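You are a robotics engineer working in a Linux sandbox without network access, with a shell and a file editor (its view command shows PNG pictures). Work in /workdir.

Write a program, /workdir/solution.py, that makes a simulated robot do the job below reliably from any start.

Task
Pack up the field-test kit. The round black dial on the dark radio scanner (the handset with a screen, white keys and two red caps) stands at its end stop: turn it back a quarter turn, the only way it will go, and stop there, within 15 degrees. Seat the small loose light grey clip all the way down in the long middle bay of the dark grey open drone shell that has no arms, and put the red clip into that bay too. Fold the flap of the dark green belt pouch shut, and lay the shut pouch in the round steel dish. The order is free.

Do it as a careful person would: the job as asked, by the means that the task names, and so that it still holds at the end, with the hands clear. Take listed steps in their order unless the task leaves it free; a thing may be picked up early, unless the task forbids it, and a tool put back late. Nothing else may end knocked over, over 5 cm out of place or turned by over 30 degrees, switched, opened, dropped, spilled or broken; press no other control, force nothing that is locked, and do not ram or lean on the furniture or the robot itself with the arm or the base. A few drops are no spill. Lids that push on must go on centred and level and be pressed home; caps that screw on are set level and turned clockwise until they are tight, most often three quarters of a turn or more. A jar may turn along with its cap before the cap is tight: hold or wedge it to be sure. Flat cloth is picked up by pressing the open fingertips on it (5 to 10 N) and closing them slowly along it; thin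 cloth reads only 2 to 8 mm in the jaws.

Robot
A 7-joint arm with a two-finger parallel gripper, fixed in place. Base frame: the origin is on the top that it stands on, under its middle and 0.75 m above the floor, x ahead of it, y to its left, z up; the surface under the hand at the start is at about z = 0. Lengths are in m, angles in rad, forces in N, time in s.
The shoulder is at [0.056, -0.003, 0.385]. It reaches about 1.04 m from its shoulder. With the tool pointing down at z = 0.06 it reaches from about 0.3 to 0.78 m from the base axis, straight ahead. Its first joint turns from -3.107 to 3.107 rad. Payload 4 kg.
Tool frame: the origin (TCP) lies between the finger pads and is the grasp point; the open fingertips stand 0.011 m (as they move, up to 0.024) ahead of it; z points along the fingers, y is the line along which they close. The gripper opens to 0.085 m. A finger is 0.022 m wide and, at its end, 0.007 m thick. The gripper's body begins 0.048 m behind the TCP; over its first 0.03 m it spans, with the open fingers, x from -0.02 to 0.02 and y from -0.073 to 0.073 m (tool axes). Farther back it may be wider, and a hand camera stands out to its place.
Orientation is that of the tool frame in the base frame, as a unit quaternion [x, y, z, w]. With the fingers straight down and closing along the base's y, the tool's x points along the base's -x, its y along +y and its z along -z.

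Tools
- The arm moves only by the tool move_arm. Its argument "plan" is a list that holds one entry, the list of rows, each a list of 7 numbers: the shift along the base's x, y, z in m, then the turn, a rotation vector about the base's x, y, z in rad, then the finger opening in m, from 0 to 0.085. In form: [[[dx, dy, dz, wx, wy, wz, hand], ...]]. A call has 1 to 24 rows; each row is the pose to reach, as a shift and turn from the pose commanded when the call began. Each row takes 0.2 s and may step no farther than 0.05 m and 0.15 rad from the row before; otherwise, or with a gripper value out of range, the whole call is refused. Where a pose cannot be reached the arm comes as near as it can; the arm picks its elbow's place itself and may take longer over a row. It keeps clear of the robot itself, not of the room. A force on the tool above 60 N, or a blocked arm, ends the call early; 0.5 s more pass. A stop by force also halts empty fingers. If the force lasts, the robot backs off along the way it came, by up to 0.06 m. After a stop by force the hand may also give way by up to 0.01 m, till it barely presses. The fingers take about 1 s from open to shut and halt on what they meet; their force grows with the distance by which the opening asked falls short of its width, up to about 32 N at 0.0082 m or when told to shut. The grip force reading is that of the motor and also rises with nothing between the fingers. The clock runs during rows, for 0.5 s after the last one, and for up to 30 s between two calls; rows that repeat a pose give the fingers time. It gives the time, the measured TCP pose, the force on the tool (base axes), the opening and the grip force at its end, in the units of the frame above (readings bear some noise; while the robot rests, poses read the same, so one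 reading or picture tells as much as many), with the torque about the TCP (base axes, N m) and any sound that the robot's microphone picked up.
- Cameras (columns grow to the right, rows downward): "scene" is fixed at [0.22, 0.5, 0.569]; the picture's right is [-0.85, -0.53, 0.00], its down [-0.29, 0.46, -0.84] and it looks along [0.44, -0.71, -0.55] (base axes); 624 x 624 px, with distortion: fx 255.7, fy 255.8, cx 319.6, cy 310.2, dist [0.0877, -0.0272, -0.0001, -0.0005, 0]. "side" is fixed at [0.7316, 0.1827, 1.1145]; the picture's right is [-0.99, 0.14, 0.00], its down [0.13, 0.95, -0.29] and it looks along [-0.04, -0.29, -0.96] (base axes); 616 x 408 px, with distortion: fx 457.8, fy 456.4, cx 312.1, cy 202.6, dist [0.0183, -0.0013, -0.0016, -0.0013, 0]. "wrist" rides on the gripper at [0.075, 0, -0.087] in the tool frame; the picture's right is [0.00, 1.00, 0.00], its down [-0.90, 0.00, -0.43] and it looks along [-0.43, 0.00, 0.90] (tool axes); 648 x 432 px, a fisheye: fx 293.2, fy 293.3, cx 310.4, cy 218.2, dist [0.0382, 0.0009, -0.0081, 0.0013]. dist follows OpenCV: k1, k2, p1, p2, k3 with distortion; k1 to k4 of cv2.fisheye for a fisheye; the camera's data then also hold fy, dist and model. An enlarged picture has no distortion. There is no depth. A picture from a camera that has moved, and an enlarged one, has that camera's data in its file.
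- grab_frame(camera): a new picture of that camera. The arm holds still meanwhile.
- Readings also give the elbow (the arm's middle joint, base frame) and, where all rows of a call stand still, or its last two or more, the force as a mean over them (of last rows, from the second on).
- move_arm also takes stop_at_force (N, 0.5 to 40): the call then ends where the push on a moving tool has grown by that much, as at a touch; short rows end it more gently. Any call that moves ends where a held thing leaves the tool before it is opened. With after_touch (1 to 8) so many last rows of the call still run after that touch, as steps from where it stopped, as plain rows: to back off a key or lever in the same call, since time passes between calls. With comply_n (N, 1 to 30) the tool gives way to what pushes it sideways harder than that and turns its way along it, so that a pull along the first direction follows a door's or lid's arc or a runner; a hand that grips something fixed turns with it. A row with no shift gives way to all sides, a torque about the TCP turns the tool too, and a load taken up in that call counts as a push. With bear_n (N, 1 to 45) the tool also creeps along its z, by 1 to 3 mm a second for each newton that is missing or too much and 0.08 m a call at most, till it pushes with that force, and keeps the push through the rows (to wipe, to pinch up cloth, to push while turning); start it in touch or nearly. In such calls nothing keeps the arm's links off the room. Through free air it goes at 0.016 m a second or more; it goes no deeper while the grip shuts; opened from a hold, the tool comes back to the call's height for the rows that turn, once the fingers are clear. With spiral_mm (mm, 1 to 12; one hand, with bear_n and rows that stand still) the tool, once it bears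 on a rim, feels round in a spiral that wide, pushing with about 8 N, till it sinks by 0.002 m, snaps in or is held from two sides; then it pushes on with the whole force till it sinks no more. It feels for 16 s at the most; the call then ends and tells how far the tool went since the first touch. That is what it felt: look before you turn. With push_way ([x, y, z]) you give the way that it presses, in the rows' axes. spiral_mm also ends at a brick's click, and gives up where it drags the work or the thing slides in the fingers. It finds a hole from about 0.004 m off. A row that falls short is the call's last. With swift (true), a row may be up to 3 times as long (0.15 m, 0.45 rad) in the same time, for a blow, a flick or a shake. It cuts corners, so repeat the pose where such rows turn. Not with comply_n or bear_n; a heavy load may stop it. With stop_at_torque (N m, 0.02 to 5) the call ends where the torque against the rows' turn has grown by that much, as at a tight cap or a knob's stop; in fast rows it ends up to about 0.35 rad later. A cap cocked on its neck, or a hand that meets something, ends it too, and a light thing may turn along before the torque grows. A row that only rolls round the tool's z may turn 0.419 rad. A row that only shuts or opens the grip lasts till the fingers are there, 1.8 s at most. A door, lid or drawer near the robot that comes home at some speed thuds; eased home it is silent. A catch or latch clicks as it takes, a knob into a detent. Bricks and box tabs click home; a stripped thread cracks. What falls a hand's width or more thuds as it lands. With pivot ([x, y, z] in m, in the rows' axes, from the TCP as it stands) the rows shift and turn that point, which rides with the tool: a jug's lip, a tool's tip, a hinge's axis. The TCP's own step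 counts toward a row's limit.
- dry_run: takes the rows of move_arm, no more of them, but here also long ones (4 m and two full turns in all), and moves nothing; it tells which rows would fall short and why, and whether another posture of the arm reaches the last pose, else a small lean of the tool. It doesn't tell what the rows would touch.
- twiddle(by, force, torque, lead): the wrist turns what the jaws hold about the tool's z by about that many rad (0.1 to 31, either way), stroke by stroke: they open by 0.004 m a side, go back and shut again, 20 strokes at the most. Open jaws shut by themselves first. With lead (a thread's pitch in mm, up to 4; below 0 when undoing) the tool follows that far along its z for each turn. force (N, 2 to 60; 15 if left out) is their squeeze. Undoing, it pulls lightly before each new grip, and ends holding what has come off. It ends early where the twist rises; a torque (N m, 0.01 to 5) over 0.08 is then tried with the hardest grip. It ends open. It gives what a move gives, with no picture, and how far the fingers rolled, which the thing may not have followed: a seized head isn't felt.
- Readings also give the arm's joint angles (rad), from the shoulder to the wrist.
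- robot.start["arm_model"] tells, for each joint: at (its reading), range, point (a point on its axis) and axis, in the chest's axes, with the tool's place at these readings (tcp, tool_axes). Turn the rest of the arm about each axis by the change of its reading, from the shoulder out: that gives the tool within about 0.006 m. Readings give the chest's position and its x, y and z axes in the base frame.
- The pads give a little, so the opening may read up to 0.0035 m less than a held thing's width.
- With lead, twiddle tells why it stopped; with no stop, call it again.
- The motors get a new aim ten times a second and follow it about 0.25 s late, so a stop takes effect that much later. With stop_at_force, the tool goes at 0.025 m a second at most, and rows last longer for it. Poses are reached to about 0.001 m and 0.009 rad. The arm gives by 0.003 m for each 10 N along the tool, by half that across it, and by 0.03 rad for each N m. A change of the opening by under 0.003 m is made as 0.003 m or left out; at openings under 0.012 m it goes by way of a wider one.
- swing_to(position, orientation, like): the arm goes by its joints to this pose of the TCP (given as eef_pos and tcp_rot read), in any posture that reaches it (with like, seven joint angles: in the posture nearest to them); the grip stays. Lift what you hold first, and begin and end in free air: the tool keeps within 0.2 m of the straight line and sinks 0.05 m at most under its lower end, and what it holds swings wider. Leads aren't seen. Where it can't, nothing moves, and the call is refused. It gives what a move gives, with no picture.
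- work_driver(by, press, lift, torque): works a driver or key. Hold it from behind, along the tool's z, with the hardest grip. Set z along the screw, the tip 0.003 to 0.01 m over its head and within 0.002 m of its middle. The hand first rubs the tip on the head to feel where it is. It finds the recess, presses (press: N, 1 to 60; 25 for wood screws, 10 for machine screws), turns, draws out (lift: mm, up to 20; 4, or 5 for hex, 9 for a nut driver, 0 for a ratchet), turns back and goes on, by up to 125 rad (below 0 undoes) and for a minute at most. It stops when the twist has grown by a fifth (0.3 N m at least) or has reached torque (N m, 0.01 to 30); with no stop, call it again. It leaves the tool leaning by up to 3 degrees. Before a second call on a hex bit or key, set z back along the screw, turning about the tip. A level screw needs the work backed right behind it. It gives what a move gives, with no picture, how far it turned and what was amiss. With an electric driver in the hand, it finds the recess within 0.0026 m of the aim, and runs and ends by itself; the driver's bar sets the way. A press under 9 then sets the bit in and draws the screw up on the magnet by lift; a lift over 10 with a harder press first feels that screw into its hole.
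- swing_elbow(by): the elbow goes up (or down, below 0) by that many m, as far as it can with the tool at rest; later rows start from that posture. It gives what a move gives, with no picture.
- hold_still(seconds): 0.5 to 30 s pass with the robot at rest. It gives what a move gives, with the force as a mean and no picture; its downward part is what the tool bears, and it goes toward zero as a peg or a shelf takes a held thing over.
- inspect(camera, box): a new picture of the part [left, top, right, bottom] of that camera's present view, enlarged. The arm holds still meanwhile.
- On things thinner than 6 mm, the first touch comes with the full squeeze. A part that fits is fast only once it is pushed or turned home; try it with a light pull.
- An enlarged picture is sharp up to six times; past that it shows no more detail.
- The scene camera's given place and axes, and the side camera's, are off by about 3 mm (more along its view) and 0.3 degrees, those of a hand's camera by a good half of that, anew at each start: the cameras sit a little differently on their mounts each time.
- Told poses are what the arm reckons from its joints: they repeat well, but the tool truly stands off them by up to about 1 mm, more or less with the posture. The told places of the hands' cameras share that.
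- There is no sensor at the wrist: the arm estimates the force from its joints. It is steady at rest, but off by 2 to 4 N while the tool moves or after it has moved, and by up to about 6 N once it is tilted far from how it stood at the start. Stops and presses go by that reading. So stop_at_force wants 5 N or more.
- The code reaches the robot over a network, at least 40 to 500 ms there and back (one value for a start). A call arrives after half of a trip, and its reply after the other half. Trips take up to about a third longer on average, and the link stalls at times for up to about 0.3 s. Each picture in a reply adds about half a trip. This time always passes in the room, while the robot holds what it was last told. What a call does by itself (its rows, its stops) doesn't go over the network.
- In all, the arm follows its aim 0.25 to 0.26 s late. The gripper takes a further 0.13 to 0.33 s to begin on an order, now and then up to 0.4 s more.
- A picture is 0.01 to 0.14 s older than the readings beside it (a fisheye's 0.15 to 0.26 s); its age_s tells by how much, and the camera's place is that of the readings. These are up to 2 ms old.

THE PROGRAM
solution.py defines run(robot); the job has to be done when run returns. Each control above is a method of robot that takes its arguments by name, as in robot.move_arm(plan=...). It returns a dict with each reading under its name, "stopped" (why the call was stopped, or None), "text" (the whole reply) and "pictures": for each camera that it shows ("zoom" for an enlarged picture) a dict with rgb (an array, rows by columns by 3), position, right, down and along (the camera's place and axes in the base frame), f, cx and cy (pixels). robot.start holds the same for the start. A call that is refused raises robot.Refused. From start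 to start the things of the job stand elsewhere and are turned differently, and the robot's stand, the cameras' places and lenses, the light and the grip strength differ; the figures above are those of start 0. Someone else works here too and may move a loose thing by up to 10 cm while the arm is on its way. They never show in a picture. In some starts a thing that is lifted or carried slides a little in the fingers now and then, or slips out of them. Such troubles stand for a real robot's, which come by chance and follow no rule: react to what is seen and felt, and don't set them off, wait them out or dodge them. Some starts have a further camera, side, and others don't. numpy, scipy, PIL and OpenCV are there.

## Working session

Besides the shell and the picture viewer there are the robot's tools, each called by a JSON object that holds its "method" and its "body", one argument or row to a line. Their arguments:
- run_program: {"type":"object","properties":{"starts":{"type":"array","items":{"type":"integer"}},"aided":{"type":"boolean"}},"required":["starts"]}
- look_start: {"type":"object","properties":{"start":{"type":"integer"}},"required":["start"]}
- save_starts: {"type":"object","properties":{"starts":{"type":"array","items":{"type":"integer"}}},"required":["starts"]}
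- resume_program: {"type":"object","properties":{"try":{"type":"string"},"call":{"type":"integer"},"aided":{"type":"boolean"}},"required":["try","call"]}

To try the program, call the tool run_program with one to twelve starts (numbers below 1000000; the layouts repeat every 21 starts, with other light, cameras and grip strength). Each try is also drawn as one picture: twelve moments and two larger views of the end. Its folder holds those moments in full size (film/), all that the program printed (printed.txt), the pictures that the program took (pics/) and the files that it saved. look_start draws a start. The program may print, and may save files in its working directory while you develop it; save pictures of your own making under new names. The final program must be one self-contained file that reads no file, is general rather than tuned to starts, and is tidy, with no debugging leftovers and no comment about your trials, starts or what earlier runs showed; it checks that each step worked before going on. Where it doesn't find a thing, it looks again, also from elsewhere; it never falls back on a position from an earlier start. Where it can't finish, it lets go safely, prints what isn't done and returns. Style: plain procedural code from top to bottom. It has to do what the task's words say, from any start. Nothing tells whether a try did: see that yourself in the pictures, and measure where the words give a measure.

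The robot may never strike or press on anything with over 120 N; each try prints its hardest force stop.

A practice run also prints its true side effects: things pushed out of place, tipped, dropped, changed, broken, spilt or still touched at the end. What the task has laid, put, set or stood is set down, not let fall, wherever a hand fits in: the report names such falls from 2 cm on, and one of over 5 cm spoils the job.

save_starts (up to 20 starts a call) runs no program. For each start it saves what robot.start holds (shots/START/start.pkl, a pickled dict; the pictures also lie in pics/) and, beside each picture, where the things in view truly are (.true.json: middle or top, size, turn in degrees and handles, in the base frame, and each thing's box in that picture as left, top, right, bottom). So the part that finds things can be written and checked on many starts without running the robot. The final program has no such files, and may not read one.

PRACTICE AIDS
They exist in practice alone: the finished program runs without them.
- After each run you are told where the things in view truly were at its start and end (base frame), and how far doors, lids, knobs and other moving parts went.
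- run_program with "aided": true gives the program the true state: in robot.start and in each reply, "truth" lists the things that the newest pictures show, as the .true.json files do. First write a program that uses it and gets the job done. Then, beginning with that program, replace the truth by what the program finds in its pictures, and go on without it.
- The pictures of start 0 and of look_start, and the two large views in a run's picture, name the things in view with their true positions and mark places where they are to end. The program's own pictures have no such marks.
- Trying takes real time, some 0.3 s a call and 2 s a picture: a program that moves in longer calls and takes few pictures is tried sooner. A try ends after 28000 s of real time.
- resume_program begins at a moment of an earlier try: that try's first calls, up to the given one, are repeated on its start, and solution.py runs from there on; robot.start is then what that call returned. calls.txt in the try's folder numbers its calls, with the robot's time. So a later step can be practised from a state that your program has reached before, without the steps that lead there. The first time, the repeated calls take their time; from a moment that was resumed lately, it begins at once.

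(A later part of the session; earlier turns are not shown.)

```bash
cd /workdir && ls && ls dev && cat build.sh && wc -l dev/*.py
```

```text
build.sh
dev
dev_v1
dev_v2a
pics
runs
shots
solution.py
start0
base.py
base2.py
cases.py
collect.py
data.py
debug.py
e1.py
ev.py
exp.py
exp0.py
faults.py
head.py
kin.py
lay.py
lg.sh
lib.py
m1.png
m2.png
match.py
mont.py
motion.py
mounts.pkl
ortho.py
pc.py
shapes.py
sm.sh
solution_020.py
solution_022.py
summ.py
t.py
t1.py
t2.py
t3.py
t4.py
t5.py
task.py
tile.py
#!/bin/sh
# ./build.sh [d|x]   d: with debug log; x: dev/exp.py replaces run()
cd /workdir/dev
cat head.py motion.py shapes.py match.py task.py > ../solution.py
[ "$1" = x ] && cat exp.py >> ../solution.py
[ -n "$1" ] && cat debug.py >> ../solution.py
[ "$1" = f ] && cat faults.py >> ../solution.py
python3 -c "compile(open('../solution.py').read(),'s','exec')"
    52 dev/base.py
    83 dev/base2.py
    11 dev/cases.py
    47 dev/collect.py
    16 dev/data.py
    52 dev/debug.py
    84 dev/e1.py
    13 dev/ev.py
    18 dev/exp.py
    10 dev/exp0.py
    24 dev/faults.py
     1 dev/head.py
    43 dev/kin.py
    18 dev/lay.py
    25 dev/lib.py
   106 dev/match.py
    15 dev/mont.py
   196 dev/motion.py
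    47 dev/ortho.py
     8 dev/pc.py
   115 dev/shapes.py
   835 dev/solution_020.py
   837 dev/solution_022.py
    16 dev/summ.py
     9 dev/t.py
    12 dev/t1.py
    30 dev/t2.py
    18 dev/t3.py
    15 dev/t4.py
    11 dev/t5.py
   387 dev/task.py
    14 dev/tile.py
  3168 total
```

```bash
cd /workdir && cat dev/head.py dev/motion.py
```

```text
"""Packs up the field-test kit: pouch shut and in the dish, both clips in the bay, dial a quarter turn back."""
from types import SimpleNamespace

import cv2
import numpy as np
from scipy.spatial.transform import Rotation

MM = 0.001
DEG = np.pi / 180

SHOULDER = np.array([0.06, 0.0, 0.385])
UPPER_ARM, FOREARM, HAND = 0.4208, 0.3143, 0.3095
WIDE, PAD_WIDTH, PAD_THICKNESS, FINGER_THICKNESS = 85, 22, 6.7, 13
TRAVEL = 0.15
HEIGHTS = (0.0, 0.014, 0.03)
STROKE = 46 * DEG

arm = SimpleNamespace()


# ---------------------------------------------------------------- poses
# A pose is a 4 x 4 matrix in metres. The hand's pose has its origin at the TCP, x toward the camera and z back
# along the fingers, so that a hand that points down is upright. Sizes of things and openings are in mm.

def heading(angle):
    return np.array([np.cos(angle), np.sin(angle)])


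def turn(angle):
    return np.array([[np.cos(angle), -np.sin(angle)], [np.sin(angle), np.cos(angle)]])


def nearest(angle, reference=0.0, period=2 * np.pi):
    """The angle, give or take whole periods, that lies nearest to the reference."""
    return reference + (angle - reference + period / 2) % period - period / 2


def frame(position, yaw=0.0, lean=(0, 0)):
    """The pose that is turned by yaw, and then tipped so that its underside points so far ahead and to the left."""
    pose = np.eye(4)
    pose[:3, :3] = (Rotation.from_euler("z", yaw) * Rotation.from_rotvec([lean[1], -lean[0], 0])).as_matrix()
    pose[:3, 3] = position
    return pose


def offset(x, y, z, yaw=0.0, lean=(0, 0)):
    return frame(np.array([x, y, z]) * MM, yaw, lean)


def raised(pose, height):
    return frame([0, 0, height]) @ pose


def placed(pose, points):
    return np.asarray(points) @ pose[:3, :3].T + pose[:3, 3]


def apart(pose, other):
    return np.linalg.norm(pose[:3, 3] - other[:3, 3])


def bearing(pose):
    return np.arctan2(pose[1, 3] - SHOULDER[1], pose[0, 3] - SHOULDER[0])


def lean_of(pose):
    across = np.hypot(*pose[2, :2])
    return pose[2, :2] / max(across, 1e-9) * np.arctan2(across, pose[2, 2])


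def yaw_of(pose):
    """A pose's yaw, within half a turn of its bearing."""
    return nearest(np.arctan2(pose[1, 0] - pose[0, 1], pose[0, 0] + pose[1, 1]), bearing(pose))


def twist(pose):
    return abs(yaw_of(pose) - bearing(pose))


def tips_at(pose, opening):
    """The hand's pose that brings the middle between its fingertips to a pose."""
    return pose @ offset(0, 0, np.sqrt(57.5 ** 2 - (opening / 2 - 5.5) ** 2) - 33)


def wrist_of(hand):
    return placed(hand, [0, 0, HAND]) - SHOULDER


def posture(hand):
    """Joint angles for a pose of the hand, with the elbow straight up and the wrist least twisted."""
    wrist = wrist_of(hand)
    span = min(np.linalg.norm(wrist), UPPER_ARM + FOREARM - 0.002)
    swivel = np.arctan2(wrist[1], wrist[0])
    elbow = np.arccos((span ** 2 - UPPER_ARM ** 2 - FOREARM ** 2) / (2 * UPPER_ARM * FOREARM))
    lift = np.arctan2(np.hypot(*wrist[:2]), wrist[2]) - np.arctan2(
        FOREARM * np.sin(elbow), UPPER_ARM + FOREARM * np.cos(elbow))
    forearm = Rotation.from_euler("ZY", [swivel, lift + elbow])
    a, b, c = (forearm.inv() * Rotation.from_matrix(hand[:3, :3] * [1, -1, -1])).as_euler("ZYZ")
    wrists = [(nearest(-a), b, nearest(np.pi - c)), (nearest(np.pi - a), -b, nearest(-c))]
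    return [swivel, lift, 0.0, elbow, *min(wrists, key=lambda w: abs(w[0]) + abs(w[2]))]


# ---------------------------------------------------------------- moving

def hand_in(reply):
    hand = frame(reply["eef_pos"])
    hand[:3, :3] = Rotation.from_quat(reply["tcp_rot"]).as_matrix() * [1, -1, -1]
    return hand


def arrived(reply, goal):
    """Takes in a reply, and tells whether the hand has come to the goal."""
    arm.hand, arm.width = hand_in(reply), reply["grip_width"] / MM
    there = not reply.get("stopped") and apart(arm.hand, goal) < 6 * MM
    arm.aim = goal if there else arm.hand
    return there


def follow(poses, **options):
    for first in range(0, len(poses), 24):
        part = poses[first:first + 24]
        rows = [[*(pose - arm.aim)[:3, 3], *Rotation.from_matrix(pose[:3, :3] @ arm.aim[:3, :3].T).as_rotvec(),
                 arm.opening * MM] for pose in part]
        if not arrived(arm.robot.move_arm(plan=[np.array(rows).tolist()], **options), part[-1]):
            return False
    return True


def move(goal, step=0.025, **options):
    """A straight move; tells whether it came to its end."""
    begin, end = (np.array([*pose[:3, 3], yaw_of(pose), *lean_of(pose)]) for pose in (arm.aim, goal))
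    count = int(np.ceil(max(apart(arm.aim, goal) / step, np.linalg.norm((end - begin)[3:]) / 0.13, 1)))
    return follow([frame(way[:3], way[3], way[4:]) for way in np.linspace(begin, end, count + 1)[1:]], **options)


def feel_to(goal, force=8, step=0.004):
    """Goes gently to a pose and stops at a touch. Gives how far short of it the hand ended."""
    move(goal, step, stop_at_force=force)
    return apart(arm.hand, goal)


def rise(height=TRAVEL):
    if arm.aim[2, 3] < height - MM:
        move(raised(arm.aim, height - arm.aim[2, 3]))


def travel(goal):
    """Takes the empty hand up, over and down to a pose, with the elbow high."""
    rise()
    above = raised(goal, max(0, TRAVEL - goal[2, 3]))
    try:
        there = arrived(arm.robot.swing_to(position=above[:3, 3].tolist(), like=np.array(posture(above)).tolist(),
                                           orientation=Rotation.from_matrix(above[:3, :3] * [1, -1, -1]).as_quat().tolist()), above)
    except arm.robot.Refused:
        there = move(above)
    return there and (goal[2, 3] >= TRAVEL or move(goal))


def set_fingers(opening):
    """Opens or shuts the fingers, and gives how wide they then stand."""
    if opening != arm.opening:
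        arm.opening = opening
        arrived(arm.robot.move_arm(plan=[[[0, 0, 0, 0, 0, 0, float(opening * MM)]]]), arm.aim)
    return arm.width


# ---------------------------------------------------------------- pictures

def project(view, points):
    """Pixels of points of the base frame in a picture."""
    rays = points - view["position"]
    x, y, z = rays @ view["right"], rays @ view["down"], rays @ view["along"]
    if view.get("model") == "fisheye":
        radius = np.hypot(x, y) + 1e-12
        angle = np.arctan2(radius, z)
        scale = angle * np.polyval([*view["dist"][3::-1], 1], angle ** 2) / radius
    else:
        scale = 1 / np.maximum(z, 1e-6)
    return np.stack([view["cx"] + view["f"] * x * scale, view["cy"] + view.get("fy", view["f"]) * y * scale], -1)


def enlarge(box):
    view = dict(arm.robot.inspect(camera="wrist", box=[int(side) for side in box])["pictures"]["zoom"])
    view["hand"] = arm.hand[:3, :3]
    view["position"] = view["position"] + view["hand"] @ arm.mount_error
    return view


def picture(point, size):
    """An enlarged picture from the hand, once it has settled, of a patch of that size round a point."""
    arrived(arm.robot.hold_still(seconds=0.5), arm.aim)
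    camera = arm.robot.start["pictures"]["wrist"]
    point = placed(hand_in(arm.robot.start) @ np.linalg.inv(arm.hand), point)
    corner = np.array(camera["rgb"].shape[1::-1])
    middle = np.clip(project(camera, point), 0, corner)
    half = min(size / 2 / np.linalg.norm(point - camera["position"]), 0.8) * camera["f"]
    return enlarge([*np.maximum(middle - half, 0), *np.minimum(middle + half, corner)])
```

```bash
cd /workdir && cat dev/task.py
```

```text
# ---------------------------------------------------------------- finding the things

def middle_of(thing, pose):
    return placed(pose, [0, 0, thing.shape.top / 2])


def level(thing):
    """A thing's pose, but for any tilt."""
    return raised(frame(middle_of(thing, thing.pose), yaw_of(thing.pose)), -thing.shape.top / 2)


def on_desk(pose, height=0.0):
    return frame([*pose[:2, 3], height], yaw_of(pose))


def picture_of(thing, pose, radius=0.0):
    arm.view = picture(placed(pose, [0, 0, thing.shape.points[:, 2].mean()]), thing.size + 2 * max(0, radius - 0.015))
    return arm.view


def ranked(matches):
    return sorted(matches, key=lambda match: -match.share)


def search(thing, shapes, views, ground, radius, swing=np.pi):
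    """The ways in which these shapes fit the pictures near a pose, the best first."""
    return ranked(fit(thing, shape, pose, views) for shape in shapes
                  for pose in candidates(thing, shape, views[:1], ground, radius, swing))


def accept(thing, match, strictness=1.0):
    if match.share >= thing.least * strictness:
        thing.shape, thing.pose = match.shape, match.pose
    return match.share >= thing.least * strictness


def spot(thing, radius=0.008, swing=0.2):
    """Looks from where the hand is, which may hide a part of the thing, whether it is still in its place."""
    view = picture_of(thing, thing.pose, radius)
    return accept(thing, search(thing, [thing.shape], [view], thing.pose, radius, swing)[0], 0.7)


def look_over(pose, aside=0.0, height=TRAVEL):
    """Brings the camera over a pose; far out, the hand leans to get there."""
    distance = min(np.linalg.norm(pose[:2, 3] - SHOULDER[:2]) - 0.03, 0.84)
    position = SHOULDER[:2] + turn(bearing(pose)) @ [distance, aside]
    travel(frame([*position, height], bearing(pose), (np.interp(distance, [0.58, 0.84], [0, 35 * DEG]), 0)))


def examine(thing, shape, pose):
    """Looks closely at a place. A thing that may have fallen is seen from two sides, to tell its height and tilt."""
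    views = []
    for aside in (0.04, -0.04) if thing.carried else (0.0,):
        look_over(pose, aside)
        views.append(picture_of(thing, pose))
    matches = [search(thing, [shape], [view], on_desk(pose, pose[2, 3]), 0.015)[0] for view in views]
    if apart(matches[0].pose, matches[-1].pose) < 2 * MM and accept(thing, ranked(matches)[0]):
        return True
    return thing.carried and accept(thing, ranked(
        fit(thing, guess.shape, guess.pose, views, ANYHOW) for height in HEIGHTS
        for guess in search(thing, thing.shapes, views[:1], on_desk(pose, height), 0.025)[:3])[0])


def look_about(thing, aside):
    """Looks from higher up at what lies round a thing's last place, and then closely at the likeliest spots."""
    look_over(thing.pose, aside, 0.22)
    view = picture_of(thing, on_desk(thing.pose), 0.12)
    guesses = ranked(guess for height in (HEIGHTS if thing.carried else [0.0])
                     for guess in search(thing, thing.shapes, [view], on_desk(thing.pose, height), 0.12))
    for _ in range(3):
        if not guesses or guesses[0].share < 0.6 * thing.least:
            break
        if examine(thing, guesses[0].shape, guesses[0].pose):
            return True
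        guesses = [guess for guess in guesses if apart(on_desk(guess.pose), on_desk(guesses[0].pose)) > 0.02]
    return False


def survey(things):
    """Searches the desk from high up, turning to new parts of it until all these things are found."""
    first = -10 * DEG if SHELL.pose is None else bearing(SHELL.pose)
    for direction in (first, -55 * DEG, -30 * DEG, 15 * DEG):
        stand = frame([*SHOULDER[:2], 0], direction)
        travel(stand @ offset(400, 0, 480, 0, (33 * DEG, 0)))
        tiles = [enlarge([left, top, left + 160, top + 160]) for top in (0, 140) for left in (90, 235, 380)]
        things = [thing for thing in things if not any(
            accept(thing, search(thing, [shape], [picture_of(thing, guess)], guess, 0.008)[0])
            for shape in (thing.shapes[:1] if thing.pose is None else thing.shapes)
            for guess in candidates(thing, shape, tiles, stand @ offset(720, 0, 0), 0.42))]
        if not things:
            break
    return not things


def find(thing):
    """Looks for a thing where it was last seen, then round about, then all over the desk."""
    if thing.pose is not None and (examine(thing, thing.shape, thing.pose) or any(
            look_about(thing, aside) for aside in (0.0, 0.08))):
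        return True
    return survey([thing]) and examine(thing, thing.shape, thing.pose)


def measure_camera_mount():
    """Seen from three sides the shell has to stand at one place: that tells how far the camera is off."""
    for _ in range(3):
        if not find(SHELL):
            return
        views = []
        for side in (0, -100 * DEG, 100 * DEG):
            travel(frame([*SHELL.pose[:2, 3], TRAVEL], bearing(SHELL.pose) + side))
            views.append(picture_of(SHELL, SHELL.pose))
        places = [search(SHELL, SHELL.shapes, [view], SHELL.pose, 0.012, 0.2)[0].pose[:2, 3] for view in views]
        terms = [np.c_[np.eye(2), -view["hand"][:2, :2]] for view in views]
        x, y, *mount = np.linalg.lstsq(np.vstack(terms), np.ravel(places), rcond=None)[0]
        match = fit(SHELL, SHELL.shape, frame([x, y, 0], yaw_of(SHELL.pose)), views, LEVEL + MOUNT, (*mount, 0))
        if accept(SHELL, match, 1.5):
            arm.mount_error = arm.mount_error + match.mount
            return


# ---------------------------------------------------------------- taking and laying down
# A grip is the hand's pose in the frame of the thing that it takes.

def distance(thing, point):
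    """How far (mm) a point lies beside a thing; far, if it is above it."""
    x, y, z = placed(np.linalg.inv(thing.pose), point) / MM
    if z > thing.shape.top / MM + 2:
        return 99
    return -cv2.pointPolygonTest(np.float32(thing.shape.outline), (x, y), True)


def room(thing, grip, opening):
    """How near (mm) the open fingers come to the other things, in a grip on this one."""
    fingers = placed(level(thing) @ grip @ np.linalg.inv(tips_at(np.eye(4), opening)), MM * np.array(
        [(x, side * (opening / 2 + y), z) for x in (-PAD_WIDTH / 2, 0, PAD_WIDTH / 2) for side in (-1, 1)
         for y in (0, FINGER_THICKNESS) for z in range(0, 41, 8)]))
    others = [other for other in (SHELL, POUCH, GREY, RED) if other is not thing and other.pose is not None]
    return min([distance(other, point) for other in others for point in fingers], default=99)


def come_down(thing, grip, opening):
    """Brings the hand over a thing, looks again, and lowers it to the grip. Tells whether it got there."""
    travel(raised(level(thing) @ grip, 0.055))
    if not spot(thing):
        return False
    set_fingers(opening)
    return move(raised(level(thing) @ grip, 0.028)) and feel_to(level(thing) @ grip) < 3 * MM


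def withdraw():
    """Takes the open fingers straight up and clear, and opens them wide."""
    if arm.aim[2, 3] < TRAVEL - 0.04:
        move(raised(arm.aim, 0.036), 0.006)
    rise()
    set_fingers(WIDE)


def holding():
    return arm.opening == 0 and arm.width > 0.75 * arm.held


def carry(thing, goal, step=0.015):
    """Moves with a thing in the hand, and tells whether both arrived. A lost thing lies about under the hand."""
    if not holding():
        return False
    there = move(goal, step)
    thing.pose = on_desk(arm.hand @ np.linalg.inv(arm.grip))
    return there and holding()


def pick_up(thing, grip, opening, lift):
    if not come_down(thing, grip, opening):
        return False
    if thing.back is None or thing.pose[2, 3] < 8 * MM:
        thing.back = arm.aim
    arm.grip, arm.lift, arm.held = grip, lift, set_fingers(0)
    if abs(arm.held - thing.shape.width) > max(2.5, 0.18 * thing.shape.width):
        set_fingers(opening)
    carry(thing, raised(arm.aim, lift), 0.01)
    return holding()


def slide_of(thing):
    """How far a held thing has slid along the pads. In the hand's shadow only its edges across them can be trusted."""
    pose = arm.hand @ np.linalg.inv(arm.grip)
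    points = thing.shape.points * [1, 1, 1, 1, 0, 1]
    facing = np.cos(points[:, 3]) * np.sign(arm.grip[0, 0])
    edges = shape([*points[abs(facing) > 0.5], *points[facing < -0.7] * [1, 1, 0, 1, 0, 1]])
    view = picture_of(thing, pose)
    match = max((fit(thing, edges, pose @ offset(x, 0, 0), [view], SLIDE) for x in range(-8, 9, 4)),
                key=lambda match: match.share - 10 * apart(match.pose, pose))
    return np.linalg.inv(pose) @ match.pose if match.share > 0.2 else np.eye(4)


def lay_down(thing, holder, seat, height, slack, opening):
    """Lowers the held thing over its seat in a holder, to a height or to a touch within slack (mm) of that.
    If the holder is no longer there, or the thing won't go in, it is put back on the desk."""
    if carry(thing, raised(holder.pose @ seat @ arm.grip, arm.lift)) and spot(DISH_RIM if holder is DISH else holder):
        hand = holder.pose @ seat @ np.linalg.inv(slide_of(thing)) @ arm.grip
        if carry(thing, raised(hand, arm.lift - 3 * MM)) and feel_to(raised(hand, height * MM), 5, 0.003) < slack * MM:
            thing.pose = on_desk(holder.pose @ seat, (DISH_FLOOR if holder is DISH else BAY_FLOOR) * MM)
            set_fingers(opening)
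        elif holding():
            carry(thing, raised(hand, arm.lift))
    carry(thing, raised(thing.back, arm.lift))
    if holding():
        feel_to(raised(thing.back, -0.008), 7, 0.003)
        set_fingers(opening)


# ---------------------------------------------------------------- the pouch

def flap_is_shut():
    """In the newest picture: the shut flap hides the end of the lettering and leaves its beginning."""
    image = tone(arm.view, POUCH.colour, 0.7)
    patch = np.dstack(np.broadcast_arrays(np.linspace(0, 8, 30), np.linspace(-13.5, -9, 12)[:, None], 31))
    beginning, end = (np.nanstd(sample(image, arm.view, placed(POUCH.pose, (patch + [x, 0, 0]) * MM))) for x in (-19, 0))
    return end < 0.4 * beginning


def fold_flap():
    """Pushes the flap round its hinge with the shut fingers, and presses it home."""
    def pusher(angle, clearance=0):
        x, z = turn(angle) @ [36 + clearance, 42.5] + HINGE
        return tips_at(offset(x + PAD_WIDTH / 2, 0, z, yaw), 0)

    yaw = np.pi if twist(POUCH.pose) > 45 * DEG else 0.0
    if come_down(POUCH, pusher(0, 9), 0):
        follow([level(POUCH) @ pusher(angle) for angle in np.arange(0, 91, 5) * DEG])
        feel_to(raised(arm.aim, -0.008), 6, 0.002)


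def pouch_grip(seat, yaw, along):
    """The fingers take the pouch's sides so far (mm) past its middle. They lean along it, enough to reach the dish."""
    for lean in np.arange(50, 59) * DEG:
        grip = tips_at(offset(POUCH_MIDDLE, 0, 0, yaw) @ offset(along, 0, 18, 0, (lean, 0)), POUCH.shape.width)
        if np.linalg.norm(wrist_of(raised(DISH.pose @ seat @ grip, DISH_FLOOR * MM))) < 0.725:
            break
    return grip


def pouch_in_dish():
    x, y, z = (middle_of(POUCH, POUCH.pose) - DISH.pose[:3, 3]) / MM
    return np.hypot(x, y) < 25 and z < 36


def stow_pouch(insist):
    for attempt in range(7):
        if not (find(DISH) and find(POUCH)):
            break
        if not flap_is_shut():
            fold_flap()
        elif pouch_in_dish():
            return True
        else:
            yaw = 0.0 if np.cos(yaw_of(POUCH.pose) - bearing(POUCH.pose) + 20 * DEG) > 0 else np.pi
            DISH.pose = DISH_RIM.pose = frame(DISH.pose[:3, 3], bearing(DISH.pose))
            seat = offset(0, 0, 0, yaw) @ offset(-POUCH_MIDDLE, 0, 0)
            grip = max((pouch_grip(seat, yaw, along) for along in (8, 2, 14, 20)),
                       key=lambda grip: min(room(POUCH, grip, 58), 4))
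            if room(POUCH, grip, 58) < 2 and not insist:
                break
            if pick_up(POUCH, grip, 58, 0.062):
                lay_down(POUCH, DISH, seat, DISH_FLOOR - 4, 20, 56)
        withdraw()
    return False


# ---------------------------------------------------------------- the clips

def in_shell(points):
    return placed(np.linalg.inv(SHELL.pose), points) / MM


def in_bay(clip):
    x, y, z = in_shell(middle_of(clip, clip.pose))
    return abs(x - 3) < 42 and abs(y) < 13 and z < (18 if clip is GREY else 24)


def grey_seat():
    """The clip is set down tipped away from the bay's end wall: so the fingers fit in and leave room for the red one."""
    return offset(40.3 - GREY.shape.width, -0.5, 0, 0, (27 * DEG, 0)) @ offset(GREY.shape.width / 2, 0, 0, np.pi / 2)


def red_seat():
    """Midway between the block that stands in the bay and the grey clip."""
    end = BAY_END - 15
    if GREY.pose is not None and in_bay(GREY):
        end = in_shell(placed(GREY.pose, [(x * MM, y * MM, 0) for x, y in GREY.shape.outline]))[:, 0].min()
    return offset(max((BLOCK_FACE + end) / 2, 0), -0.5, 0)


def clip_grip(clip, seat):
    """Of the two ways round, the one that the wrist can take, that shows the clip to the camera, and that twists least."""
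    def drawbacks(grip):
        most = max(twist(clip.pose @ grip), twist(seat @ grip))
        return most > 165 * DEG, np.linalg.inv(grip)[0, 3] < -5 * MM, most

    return min((tips_at(offset(*clip.shape.grip, yaw), clip.shape.width) for yaw in (0, np.pi)), key=drawbacks)


def draw_clear(clip, grip, opening):
    """Slides a hemmed-in clip to where the fingers have more room, with their shut tips on its top."""
    way = max((heading(angle) for angle in np.arange(0, 360, 30) * DEG),
              key=lambda way: room(clip, offset(*25 * way, 0) @ grip, opening))
    if come_down(clip, tips_at(offset(*4 * way, clip.shape.top / MM + 2, yaw_of(grip)), 0), 0):
        feel_to(raised(arm.aim, -0.008), 5, 0.002)
        move(raised(arm.aim, -1.5 * MM))
        move(frame(level(clip)[:3, :2] @ way * 25 * MM) @ arm.aim, 0.003)


def stow_clip(clip):
    for attempt in range(6):
        if not (find(SHELL) and find(clip)):
            break
        if in_bay(clip):
            return True
        seat, width = grey_seat() if clip is GREY else red_seat(), clip.shape.width
        grip = clip_grip(clip, SHELL.pose @ seat)
        opening = max((width + 23, width + 14, width + 9), key=lambda opening: min(room(clip, grip, opening), 4))
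        if room(clip, grip, opening) < 1 and distance(SHELL, clip.pose[:3, 3]) > 0 and attempt < 4:
            draw_clear(clip, grip, opening)
        elif pick_up(clip, grip, opening if clip is RED else width + 9, 0.046):
            if clip is GREY:
                lay_down(GREY, SHELL, seat, BAY_FLOOR - 3, 8, width + 3.3)
            else:
                lay_down(RED, SHELL, seat, RIM + (-2.5 if width < 12 else 1.5) - clip.shape.grip[2], 3, width + 4.5)
        withdraw()
    return False


# ---------------------------------------------------------------- the dial

def dial_hand(direction, lean):
    """The hand's pose with the pads on the dial's sides, their lowest corner just over the scanner's top."""
    crossing = frame([*DIAL.pose[:2, 3], (29.5 + 5 * np.sin(lean)) * MM], direction, (lean, 0))
    return tips_at(crossing @ offset(PAD_WIDTH / 2 - 5, 0, 0), DIAL.shape.width)


def stroke_dial(angle):
    """Turns the dial anticlockwise by an angle, swinging the hand round its axis with the least lean that reaches.
    It bears down a little, or the light scanner would turn along."""
    first = bearing(DIAL.pose) - angle / 2
    for lean in np.arange(10, 61, 2) * DEG:
        if np.linalg.norm(wrist_of(dial_hand(bearing(DIAL.pose) + STROKE / 2, lean))) < 0.70:
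            break
    if come_down(DIAL, np.linalg.inv(DIAL.pose) @ dial_hand(first, lean), 32):
        if abs(set_fingers(16) - DIAL.shape.width) < 3:
            way = [dial_hand(first + angle * k / 16, lean) for k in [0, 0, *range(17), 16, 16]]
            follow([raised(hand, -2 * MM) for hand in way] + way[-1:])
        set_fingers(32)


def turn_dial():
    for attempt in range(7):
        if not find(SCANNER):
            break
        DIAL.pose = SCANNER.pose @ offset(*DIAL_AXIS, 0)
        if accept(DIAL, search(DIAL, DIAL.shapes, [picture_of(DIAL, DIAL.pose)], DIAL.pose, 0.006)[0]):
            setting = yaw_of(DIAL.pose) - yaw_of(SCANNER.pose)
            if arm.dial_goal is None:
                arm.dial_goal = setting + np.pi / 2
            left = nearest(arm.dial_goal - setting)
            if abs(left) < 7 * DEG:
                return True
            stroke_dial(np.clip(left, -STROKE, STROKE))
            withdraw()
    return False


# ---------------------------------------------------------------- the job

def run(robot):
    arm.robot, arm.opening, arm.mount_error, arm.dial_goal = robot, WIDE, np.zeros(3), None
    arrived(robot.start, hand_in(robot.start))
    survey([SHELL, POUCH, GREY, RED, SCANNER, DISH])
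    measure_camera_mount()
    done = {}
    for insist in (False, True):
        done["the shut pouch in the dish"] = stow_pouch(insist)
        done["the grey clip in the bay"] = grey = stow_clip(GREY)
        done["the red clip in the bay"] = (grey or insist) and stow_clip(RED)
        done["the dial's quarter turn"] = turn_dial()
    rise(0.2)
    print("All done." if all(done.values()) else "Not done: " + ", ".join(step for step in done if not done[step]))
```

```bash
cd /workdir && cat dev/shapes.py dev/match.py
```

```text
# ---------------------------------------------------------------- what the things look like
# A shape is what a thing shows as it rests on one of its sides. Each of its points stands for a piece of an edge:
# x, y, z (m), the heading of the normal, 1 if that is known to point to the lighter side, and the piece's length (m).

def edge(corners, z, lighter=1, spacing=2.0):
    """Points along a line; lighter is 1 where its left side is the lighter one, -1 where its right, 0 for either."""
    points = []
    for a, b in zip(np.array(corners[:-1], float), np.array(corners[1:], float)):
        count = max(1, round(np.linalg.norm(b - a) / spacing))
        normal = np.arctan2(*(b - a)[::-1]) + (-1 if lighter < 0 else 1) * np.pi / 2
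        points += [[*(a + (b - a) * (k + 0.5) / count) * MM, z * MM, normal, abs(lighter), spacing * MM] for k in range(count)]
    return points


def loop(corners, z, lighter=1, spacing=2.0):
    return edge([*corners, corners[0]], z, lighter, spacing)


def circle(centre, radius, z, lighter=1, count=12):
    return [[*(centre + radius * heading(a)) * MM, z * MM, a + (lighter >= 0) * np.pi, abs(lighter), 6 * radius / count * MM]
            for a in np.arange(count) * 2 * np.pi / count]


def stripe(corners, width, z, lighter=1, spacing=4.0):
    """Both edges of a light (1) or dark (-1) line."""
    return [[*((x, y) + width / 2 * MM * heading(outward)), height, outward + (lighter > 0) * np.pi, 1, length]
            for x, y, height, normal, _, length in edge(corners, z, 1, spacing) for outward in (normal, normal + np.pi)]


def shape(points, outline=(), grip=None, width=None):
    """The outline is the thing's footprint. The fingertips take it at the point grip, along its y, where it has that width."""
    points = np.array(points)
    return SimpleNamespace(points=points, top=points[:, 2].max(), outline=outline, grip=grip, width=width)


def clip_shapes(outline, height, grip, width):
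    """A clip is a prism: it stands on either end, or lies on one of its sides."""
    corners = np.array(outline)
    shapes = [shape(loop(outline, height), outline, grip, width),
              shape(loop(corners[::-1] * [-1, 1], height), corners * [-1, 1], (-grip[0], *grip[1:]), width)]
    hull = cv2.convexHull(np.float32(corners))[:, 0]
    for a, b in zip(hull, np.roll(hull, -1, 0)):
        if np.linalg.norm(b - a) > 8:
            x, z = ((np.array(loop(outline, 0, spacing=0.2))[:, :2] / MM - a) @ turn(np.arctan2(*(b - a)[::-1]))).T
            x -= (x.min() + x.max()) / 2
            ridge = [(along, z[abs(x - along) < 0.8].max()) for along in np.linspace(x.min() + 0.5, x.max() - 0.5, 11)]
            ends = [[along * MM, side * height / 2 * MM, level * MM, -side * np.pi / 2, 1, 2 * MM] for along, level in ridge for side in (-1, 1)]
            footprint = [(x.min(), height / 2), (x.min(), -height / 2), (x.max(), -height / 2), (x.max(), height / 2)]
            shapes.append(shape(ends + edge(footprint[:2], ridge[0][1]) + edge(footprint[2:], ridge[-1][1]),
                                footprint, (0, 0, z.max() - 9), height))
    return shapes


def plain(r, g, b):
    return 0.3 * r + 0.5 * g + 0.2 * b


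def bluish(r, g, b):
    return b + 0.3 * (g - r)


def reddish(r, g, b):
    return 150 + (r + g) / 2 * np.clip((r - g - 10) / 50, 0, 1)


def thing(name, shapes, cell, size, least, colour=plain, carried=False):
    """cell: the grid of the search; size: the patch that a picture takes in; least: the share of its edges that must show."""
    return SimpleNamespace(name=name, shapes=shapes, shape=shapes[0], pose=None, back=None, cell=cell * MM,
                           size=size * MM, least=least, colour=colour, carried=carried)


BAY_WALLS = [(-39.2, 18.2), (48.0, 18.5), (44.6, -18.3), (-42.2, -18.5)]
SHELL_LEFT = [(-40.2, 20.6), (-38.3, 25.4), (-33.6, 32.7), (-27.4, 39.3), (-22.5, 42.7), (-18.1, 43.8),
    (-12.8, 42.5), (-6.7, 39.0), (-0.4, 34.7), (8.1, 31.0), (19.2, 27.8), (29.9, 26.2), (38.2, 26.0)]
SHELL_RIGHT = [(48.2, 26.8), (56.8, 27.9), (64.3, 26.8), (69.7, 23.5), (72.6, 17.2), (72.6, 7.5), (71.1, -5.9),
    (69.8, -19.1), (67.3, -25.5), (62.9, -29.7), (55.3, -31.3), (43.4, -29.9), (32.5, -27.9),
    (21.0, -27.7), (10.6, -29.0), (0.4, -32.8), (-8.4, -37.2), (-16.5, -42.6), (-22.8, -45.2),
    (-27.7, -44.5), (-34.0, -39.2), (-39.3, -31.3), (-43.3, -22.6)]
RIM, BAY_FLOOR, BAY_SIDE, BAY_END, BLOCK_FACE = 32, 2.7, 17.4, 45.3, -14.3
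SHELL = thing("drone shell", [shape(stripe(BAY_WALLS, 1.9, RIM) + stripe(SHELL_LEFT, 2.2, RIM, spacing=6)
                                    + stripe(SHELL_RIGHT, 2.2, RIM, spacing=6), SHELL_LEFT + SHELL_RIGHT)],
              cell=2, size=150, least=0.5)

GREY_OUTLINE = [(-12.3, 8.6), (-10.3, -8.7), (-2.3, -8.8), (-2.3, -4.5), (12.4, -4.4), (11.1, 8.5)]
GREY = thing("grey clip", clip_shapes(GREY_OUTLINE, 19, grip=(0, 0, 11), width=17.3),
             cell=1.2, size=70, least=0.7, colour=bluish, carried=True)

RED_OUTLINE = [(-13.2, -8.7), (-0.8, -13.8), (-0.8, -3.1), (13.6, -2.6), (13.8, 6.3), (-0.9, 6.6), (-1.1, 13.8),
               (-7.2, 13.5), (-7.3, 10.1), (-13.8, 10.4)]
RED = thing("red clip", clip_shapes(RED_OUTLINE, 21.3, grip=(13.4, 1.8, 14), width=8.7),
            cell=1.4, size=70, least=0.62, colour=reddish, carried=True)

HINGE, POUCH_MIDDLE = (51.5, 2), 2.5
POUCH = thing("pouch", [shape(stripe([(-30, -14.7), (-12.3, 0), (-30, 14.7)], 1.0, 31, spacing=2.5) + circle((29, 0), 6, 31, 0, 10)
                              + edge([(-40, 21.7), (48, 21.7)], 31, 0, 5) + edge([(-40, -21.7), (48, -21.7)], 31, 0, 5),
                              [(-50, -24), (53, -24), (53, 24), (-50, 24)], width=40)],
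              cell=1.6, size=150, least=0.55, carried=True)

DISH_FLOOR = 14
DISH = thing("dish", [shape(circle((0, 0), 74.8, 42, 0, 60) + circle((0, 0), 63, DISH_FLOOR, 0, 30))],
             cell=2, size=210, least=0.52)
RIM_BESIDE_HAND = [point for point in circle((0, 0), 74.8, 42, 0, 120) if 25 * DEG < abs(np.arctan2(point[1], point[0])) < 80 * DEG]
DISH_RIM = thing("dish rim", [shape(RIM_BESIDE_HAND)], cell=2, size=210, least=0.88)

KEYS = [(-33, -17), (-42.3, -17), (-23.7, -17), (-33, -25.2), (-33, -8.8)]
DIAL_AXIS = (-30.3, 24.6)
SCANNER = thing("scanner", [shape(sum((circle(key, 3.1, 33, 1, 8) for key in KEYS), []) + circle(DIAL_AXIS, 7, 42, 1, 12)
                                  + loop([(-15.2, -32), (52, -32), (52, 21.2), (-15.2, 21.2)], 26, 0, 6))],
                cell=1.8, size=150, least=0.5)

DIAL_MARKS = [[7.4 * heading(angle), 8.6 * heading(angle)] for angle in np.arange(-54, 55, 18) * DEG]
DIAL = thing("dial", [shape(circle((0, 0), 7.05, 42, 1, 36) + sum((stripe(mark, 1.0, 42, spacing=0.4) for mark in DIAL_MARKS), []),
                            width=22)],
             cell=0.3, size=45, least=0.7)


# ---------------------------------------------------------------- matching shapes to pictures
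# A fit may change: a shape's shift (0 to 2) and turn (3 to 5) in its own axes, and the camera's place on the hand (6 to 8).

SLIDE, LEVEL, ANYHOW, MOUNT = [0], [0, 1, 5], [0, 1, 2, 3, 4, 5], [6, 7, 8]


def tone(view, colour, blur):
    """The logarithm of a mix of a picture's colours, smoothed by so many pixels."""
    mix = np.maximum(colour(*np.moveaxis(view["rgb"].astype(np.float32), 2, 0)), 0)
    return cv2.GaussianBlur(np.log(mix + 25), (0, 0), max(blur, 0.7))


def pixel_size(view, point):
    return np.linalg.norm(point - view["position"]) / view["f"]


def sample(image, view, points):
    """A picture's values where points of the base frame show; not a number outside the picture."""
    pixels = project(view, points).astype(np.float32)
    return cv2.remap(image, pixels[..., 0], pixels[..., 1], cv2.INTER_LINEAR, borderValue=np.nan)


def edge_offsets(view, image, points, normals, pieces, signed, reach):
    """For each point: how far along its normal the best edge lies, and how clear that edge is (0 to 1)."""
    pixel = pixel_size(view, points.mean(0))
    step = max(pixel / 2, reach / 12)
    steps = np.arange(-np.ceil(reach / step) - 2, np.ceil(reach / step) + 3) * step
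    profile = np.mean([sample(image, view, (points + along * pieces)[:, None] + steps[:, None] * normals[:, None])
                       for along in np.linspace(-0.43, 0.43, 7)], axis=0)
    slope = np.nan_to_num(profile[:, 2:] - profile[:, :-2])
    slope = np.where(signed[:, None], slope, np.abs(slope))
    before, middle, after = slope[:, :-2], slope[:, 1:-1], slope[:, 2:]
    peaks = np.where((middle > before) & (middle >= after) & (middle > 0), middle, 0)
    best = np.arange(len(points)), np.argmax(peaks * np.exp(-(steps[2:-2] / reach) ** 2), axis=1)
    between = (after[best] - before[best]) / np.maximum(4 * middle[best] - 2 * (before[best] + after[best]), 1e-6)
    contrast = peaks[best] / (2 * step) * pixel
    return steps[2:-2][best[1]] + np.clip(between, -0.5, 0.5) * step, contrast ** 2 / (contrast ** 2 + 0.015 ** 2)


def fit(thing, shape, pose, views, free=LEVEL, mount=(0, 0, 0)):
    """Draws a shape onto the edges in the pictures. The match holds its pose and the share of its edges that show there."""
    middle = placed(pose, [0, 0, shape.top])
    grain = max(*(pixel_size(view, middle) for view in views), 0.35 * MM)
    images = [tone(view, thing.colour, 0.3 * MM / pixel_size(view, middle)) for view in views]
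    damping = np.diag(np.repeat([1e-3, 1e-6, 1e-3], 3)[free])
    for reach in np.geomspace(1.5 * thing.cell if free == LEVEL else 4 * MM, 2 * grain, 7):
        points, axes = placed(pose, shape.points[:, :3]), pose[:3, :3]
        normals = heading(shape.points[:, 3]).T @ axes[:, :2].T
        pieces = np.cross(normals, axes[:, 2]) * shape.points[:, 5:]
        terms, edges = [], []
        for view, image in zip(views, images):
            view = {**view, "position": view["position"] + view["hand"] @ mount}
            rays = points - view["position"]
            shift = normals - np.outer(np.sum(normals * rays, 1) / (rays @ axes[:, 2]), axes[:, 2])
            terms.append(np.c_[shift @ axes, np.cross(points - pose[:3, 3], shift) @ axes, -shift @ view["hand"]])
            edges.append(edge_offsets(view, image, points, normals, pieces, shape.points[:, 4] > 0, reach))
        terms, (offsets, weights) = np.vstack(terms)[:, free], np.hstack(edges)
        change, misses = np.zeros(9), offsets
        for _ in range(5):
            weighted = terms.T * weights / (1 + (misses / (0.4 * reach)) ** 2)
            change[free] = np.linalg.solve(weighted @ terms + damping, weighted @ offsets)
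            misses = offsets - terms @ change[free]
        pose, mount = pose @ frame(change[:3], change[5], (-change[4], change[3])), mount + change[6:]
    return SimpleNamespace(shape=shape, pose=pose, mount=mount, share=np.mean(weights * np.exp(-(misses / (1.2 * grain)) ** 4)))


def candidates(thing, shape, views, ground, radius, swing=np.pi):
    """The three poses, within a radius and a swing of the ground pose, at which the pictures best agree with a shape."""
    extent = np.hypot(*shape.points[:, :2].T).max()
    margin, inner = int(extent / thing.cell) + 2, 2 * int(radius / thing.cell) + 1
    fine = 2 if thing.cell > 0.6 * MM else 1
    side = inner + 2 * margin
    ticks = (np.arange(side * fine) - (side * fine - 1) / 2) * thing.cell / fine
    levels = shape.top + np.round((shape.points[:, 2] - shape.top) / (3 * MM)) * 3 * MM
    answers = {}
    for level in np.unique(levels):
        plane = placed(ground, np.dstack(np.broadcast_arrays(ticks, ticks[:, None], level)))
        slope, room = np.zeros(plane.shape[:2], np.complex64), np.zeros(plane.shape[:2])
        for view in views:
            scale = view["f"] * abs(view["along"][2]) / abs(view["position"][2] - level)
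            image = sample(tone(view, thing.colour, 0.5 * thing.cell / fine * scale), view, plane)
            inside = cv2.distanceTransform(np.isfinite(image).astype(np.uint8), cv2.DIST_L1, 3) - 2
            gradient = (cv2.Sobel(image, -1, 1, 0) + 1j * cv2.Sobel(image, -1, 0, 1)) / 8
            slope, room = np.where(inside > room, gradient, slope), np.maximum(inside, room)
        strength, direction = np.abs(slope) ** 2 / (np.abs(slope) ** 2 + 0.03 ** 2), np.angle(slope)
        for k in range(16):
            answer = np.float32(strength * np.maximum(np.cos(direction - k * np.pi / 8), 0) ** 4)
            answers[level, k, 1] = cv2.dilate(answer, np.ones((fine, fine)))[fine - 1::fine, fine - 1::fine].copy()
        for k in range(16):
            answers[level, k, 0] = np.maximum(answers[level, k, 1], answers[level, (k + 8) % 16, 1])
    best, best_yaw = np.full((inner, inner), -1, np.float32), np.zeros((inner, inner))
    for yaw in np.arange(-swing, swing, 1.3 * thing.cell / extent) if thing is not DISH else [0.0]:
        total = np.zeros_like(best)
        cells = np.rint(shape.points[:, :2] @ turn(yaw).T / thing.cell).astype(int) + margin
        for (column, row), level, (normal, signed) in zip(cells, levels, shape.points[:, 3:5]):
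            total += answers[level, round((normal + yaw) / (np.pi / 8)) % 16, signed][row:row + inner, column:column + inner]
        best_yaw[total > best] = yaw
        best = np.maximum(best, total)
    poses = []
    for _ in range(3):
        row, column = np.unravel_index(np.argmax(best), best.shape)
        poses.append(ground @ frame([*((np.array([column, row]) - inner // 2) * thing.cell), 0], best_yaw[row, column]))
        cv2.circle(best, (int(column), int(row)), max(2, int(0.3 * extent / thing.cell)), -1, -1)
    return poses
```

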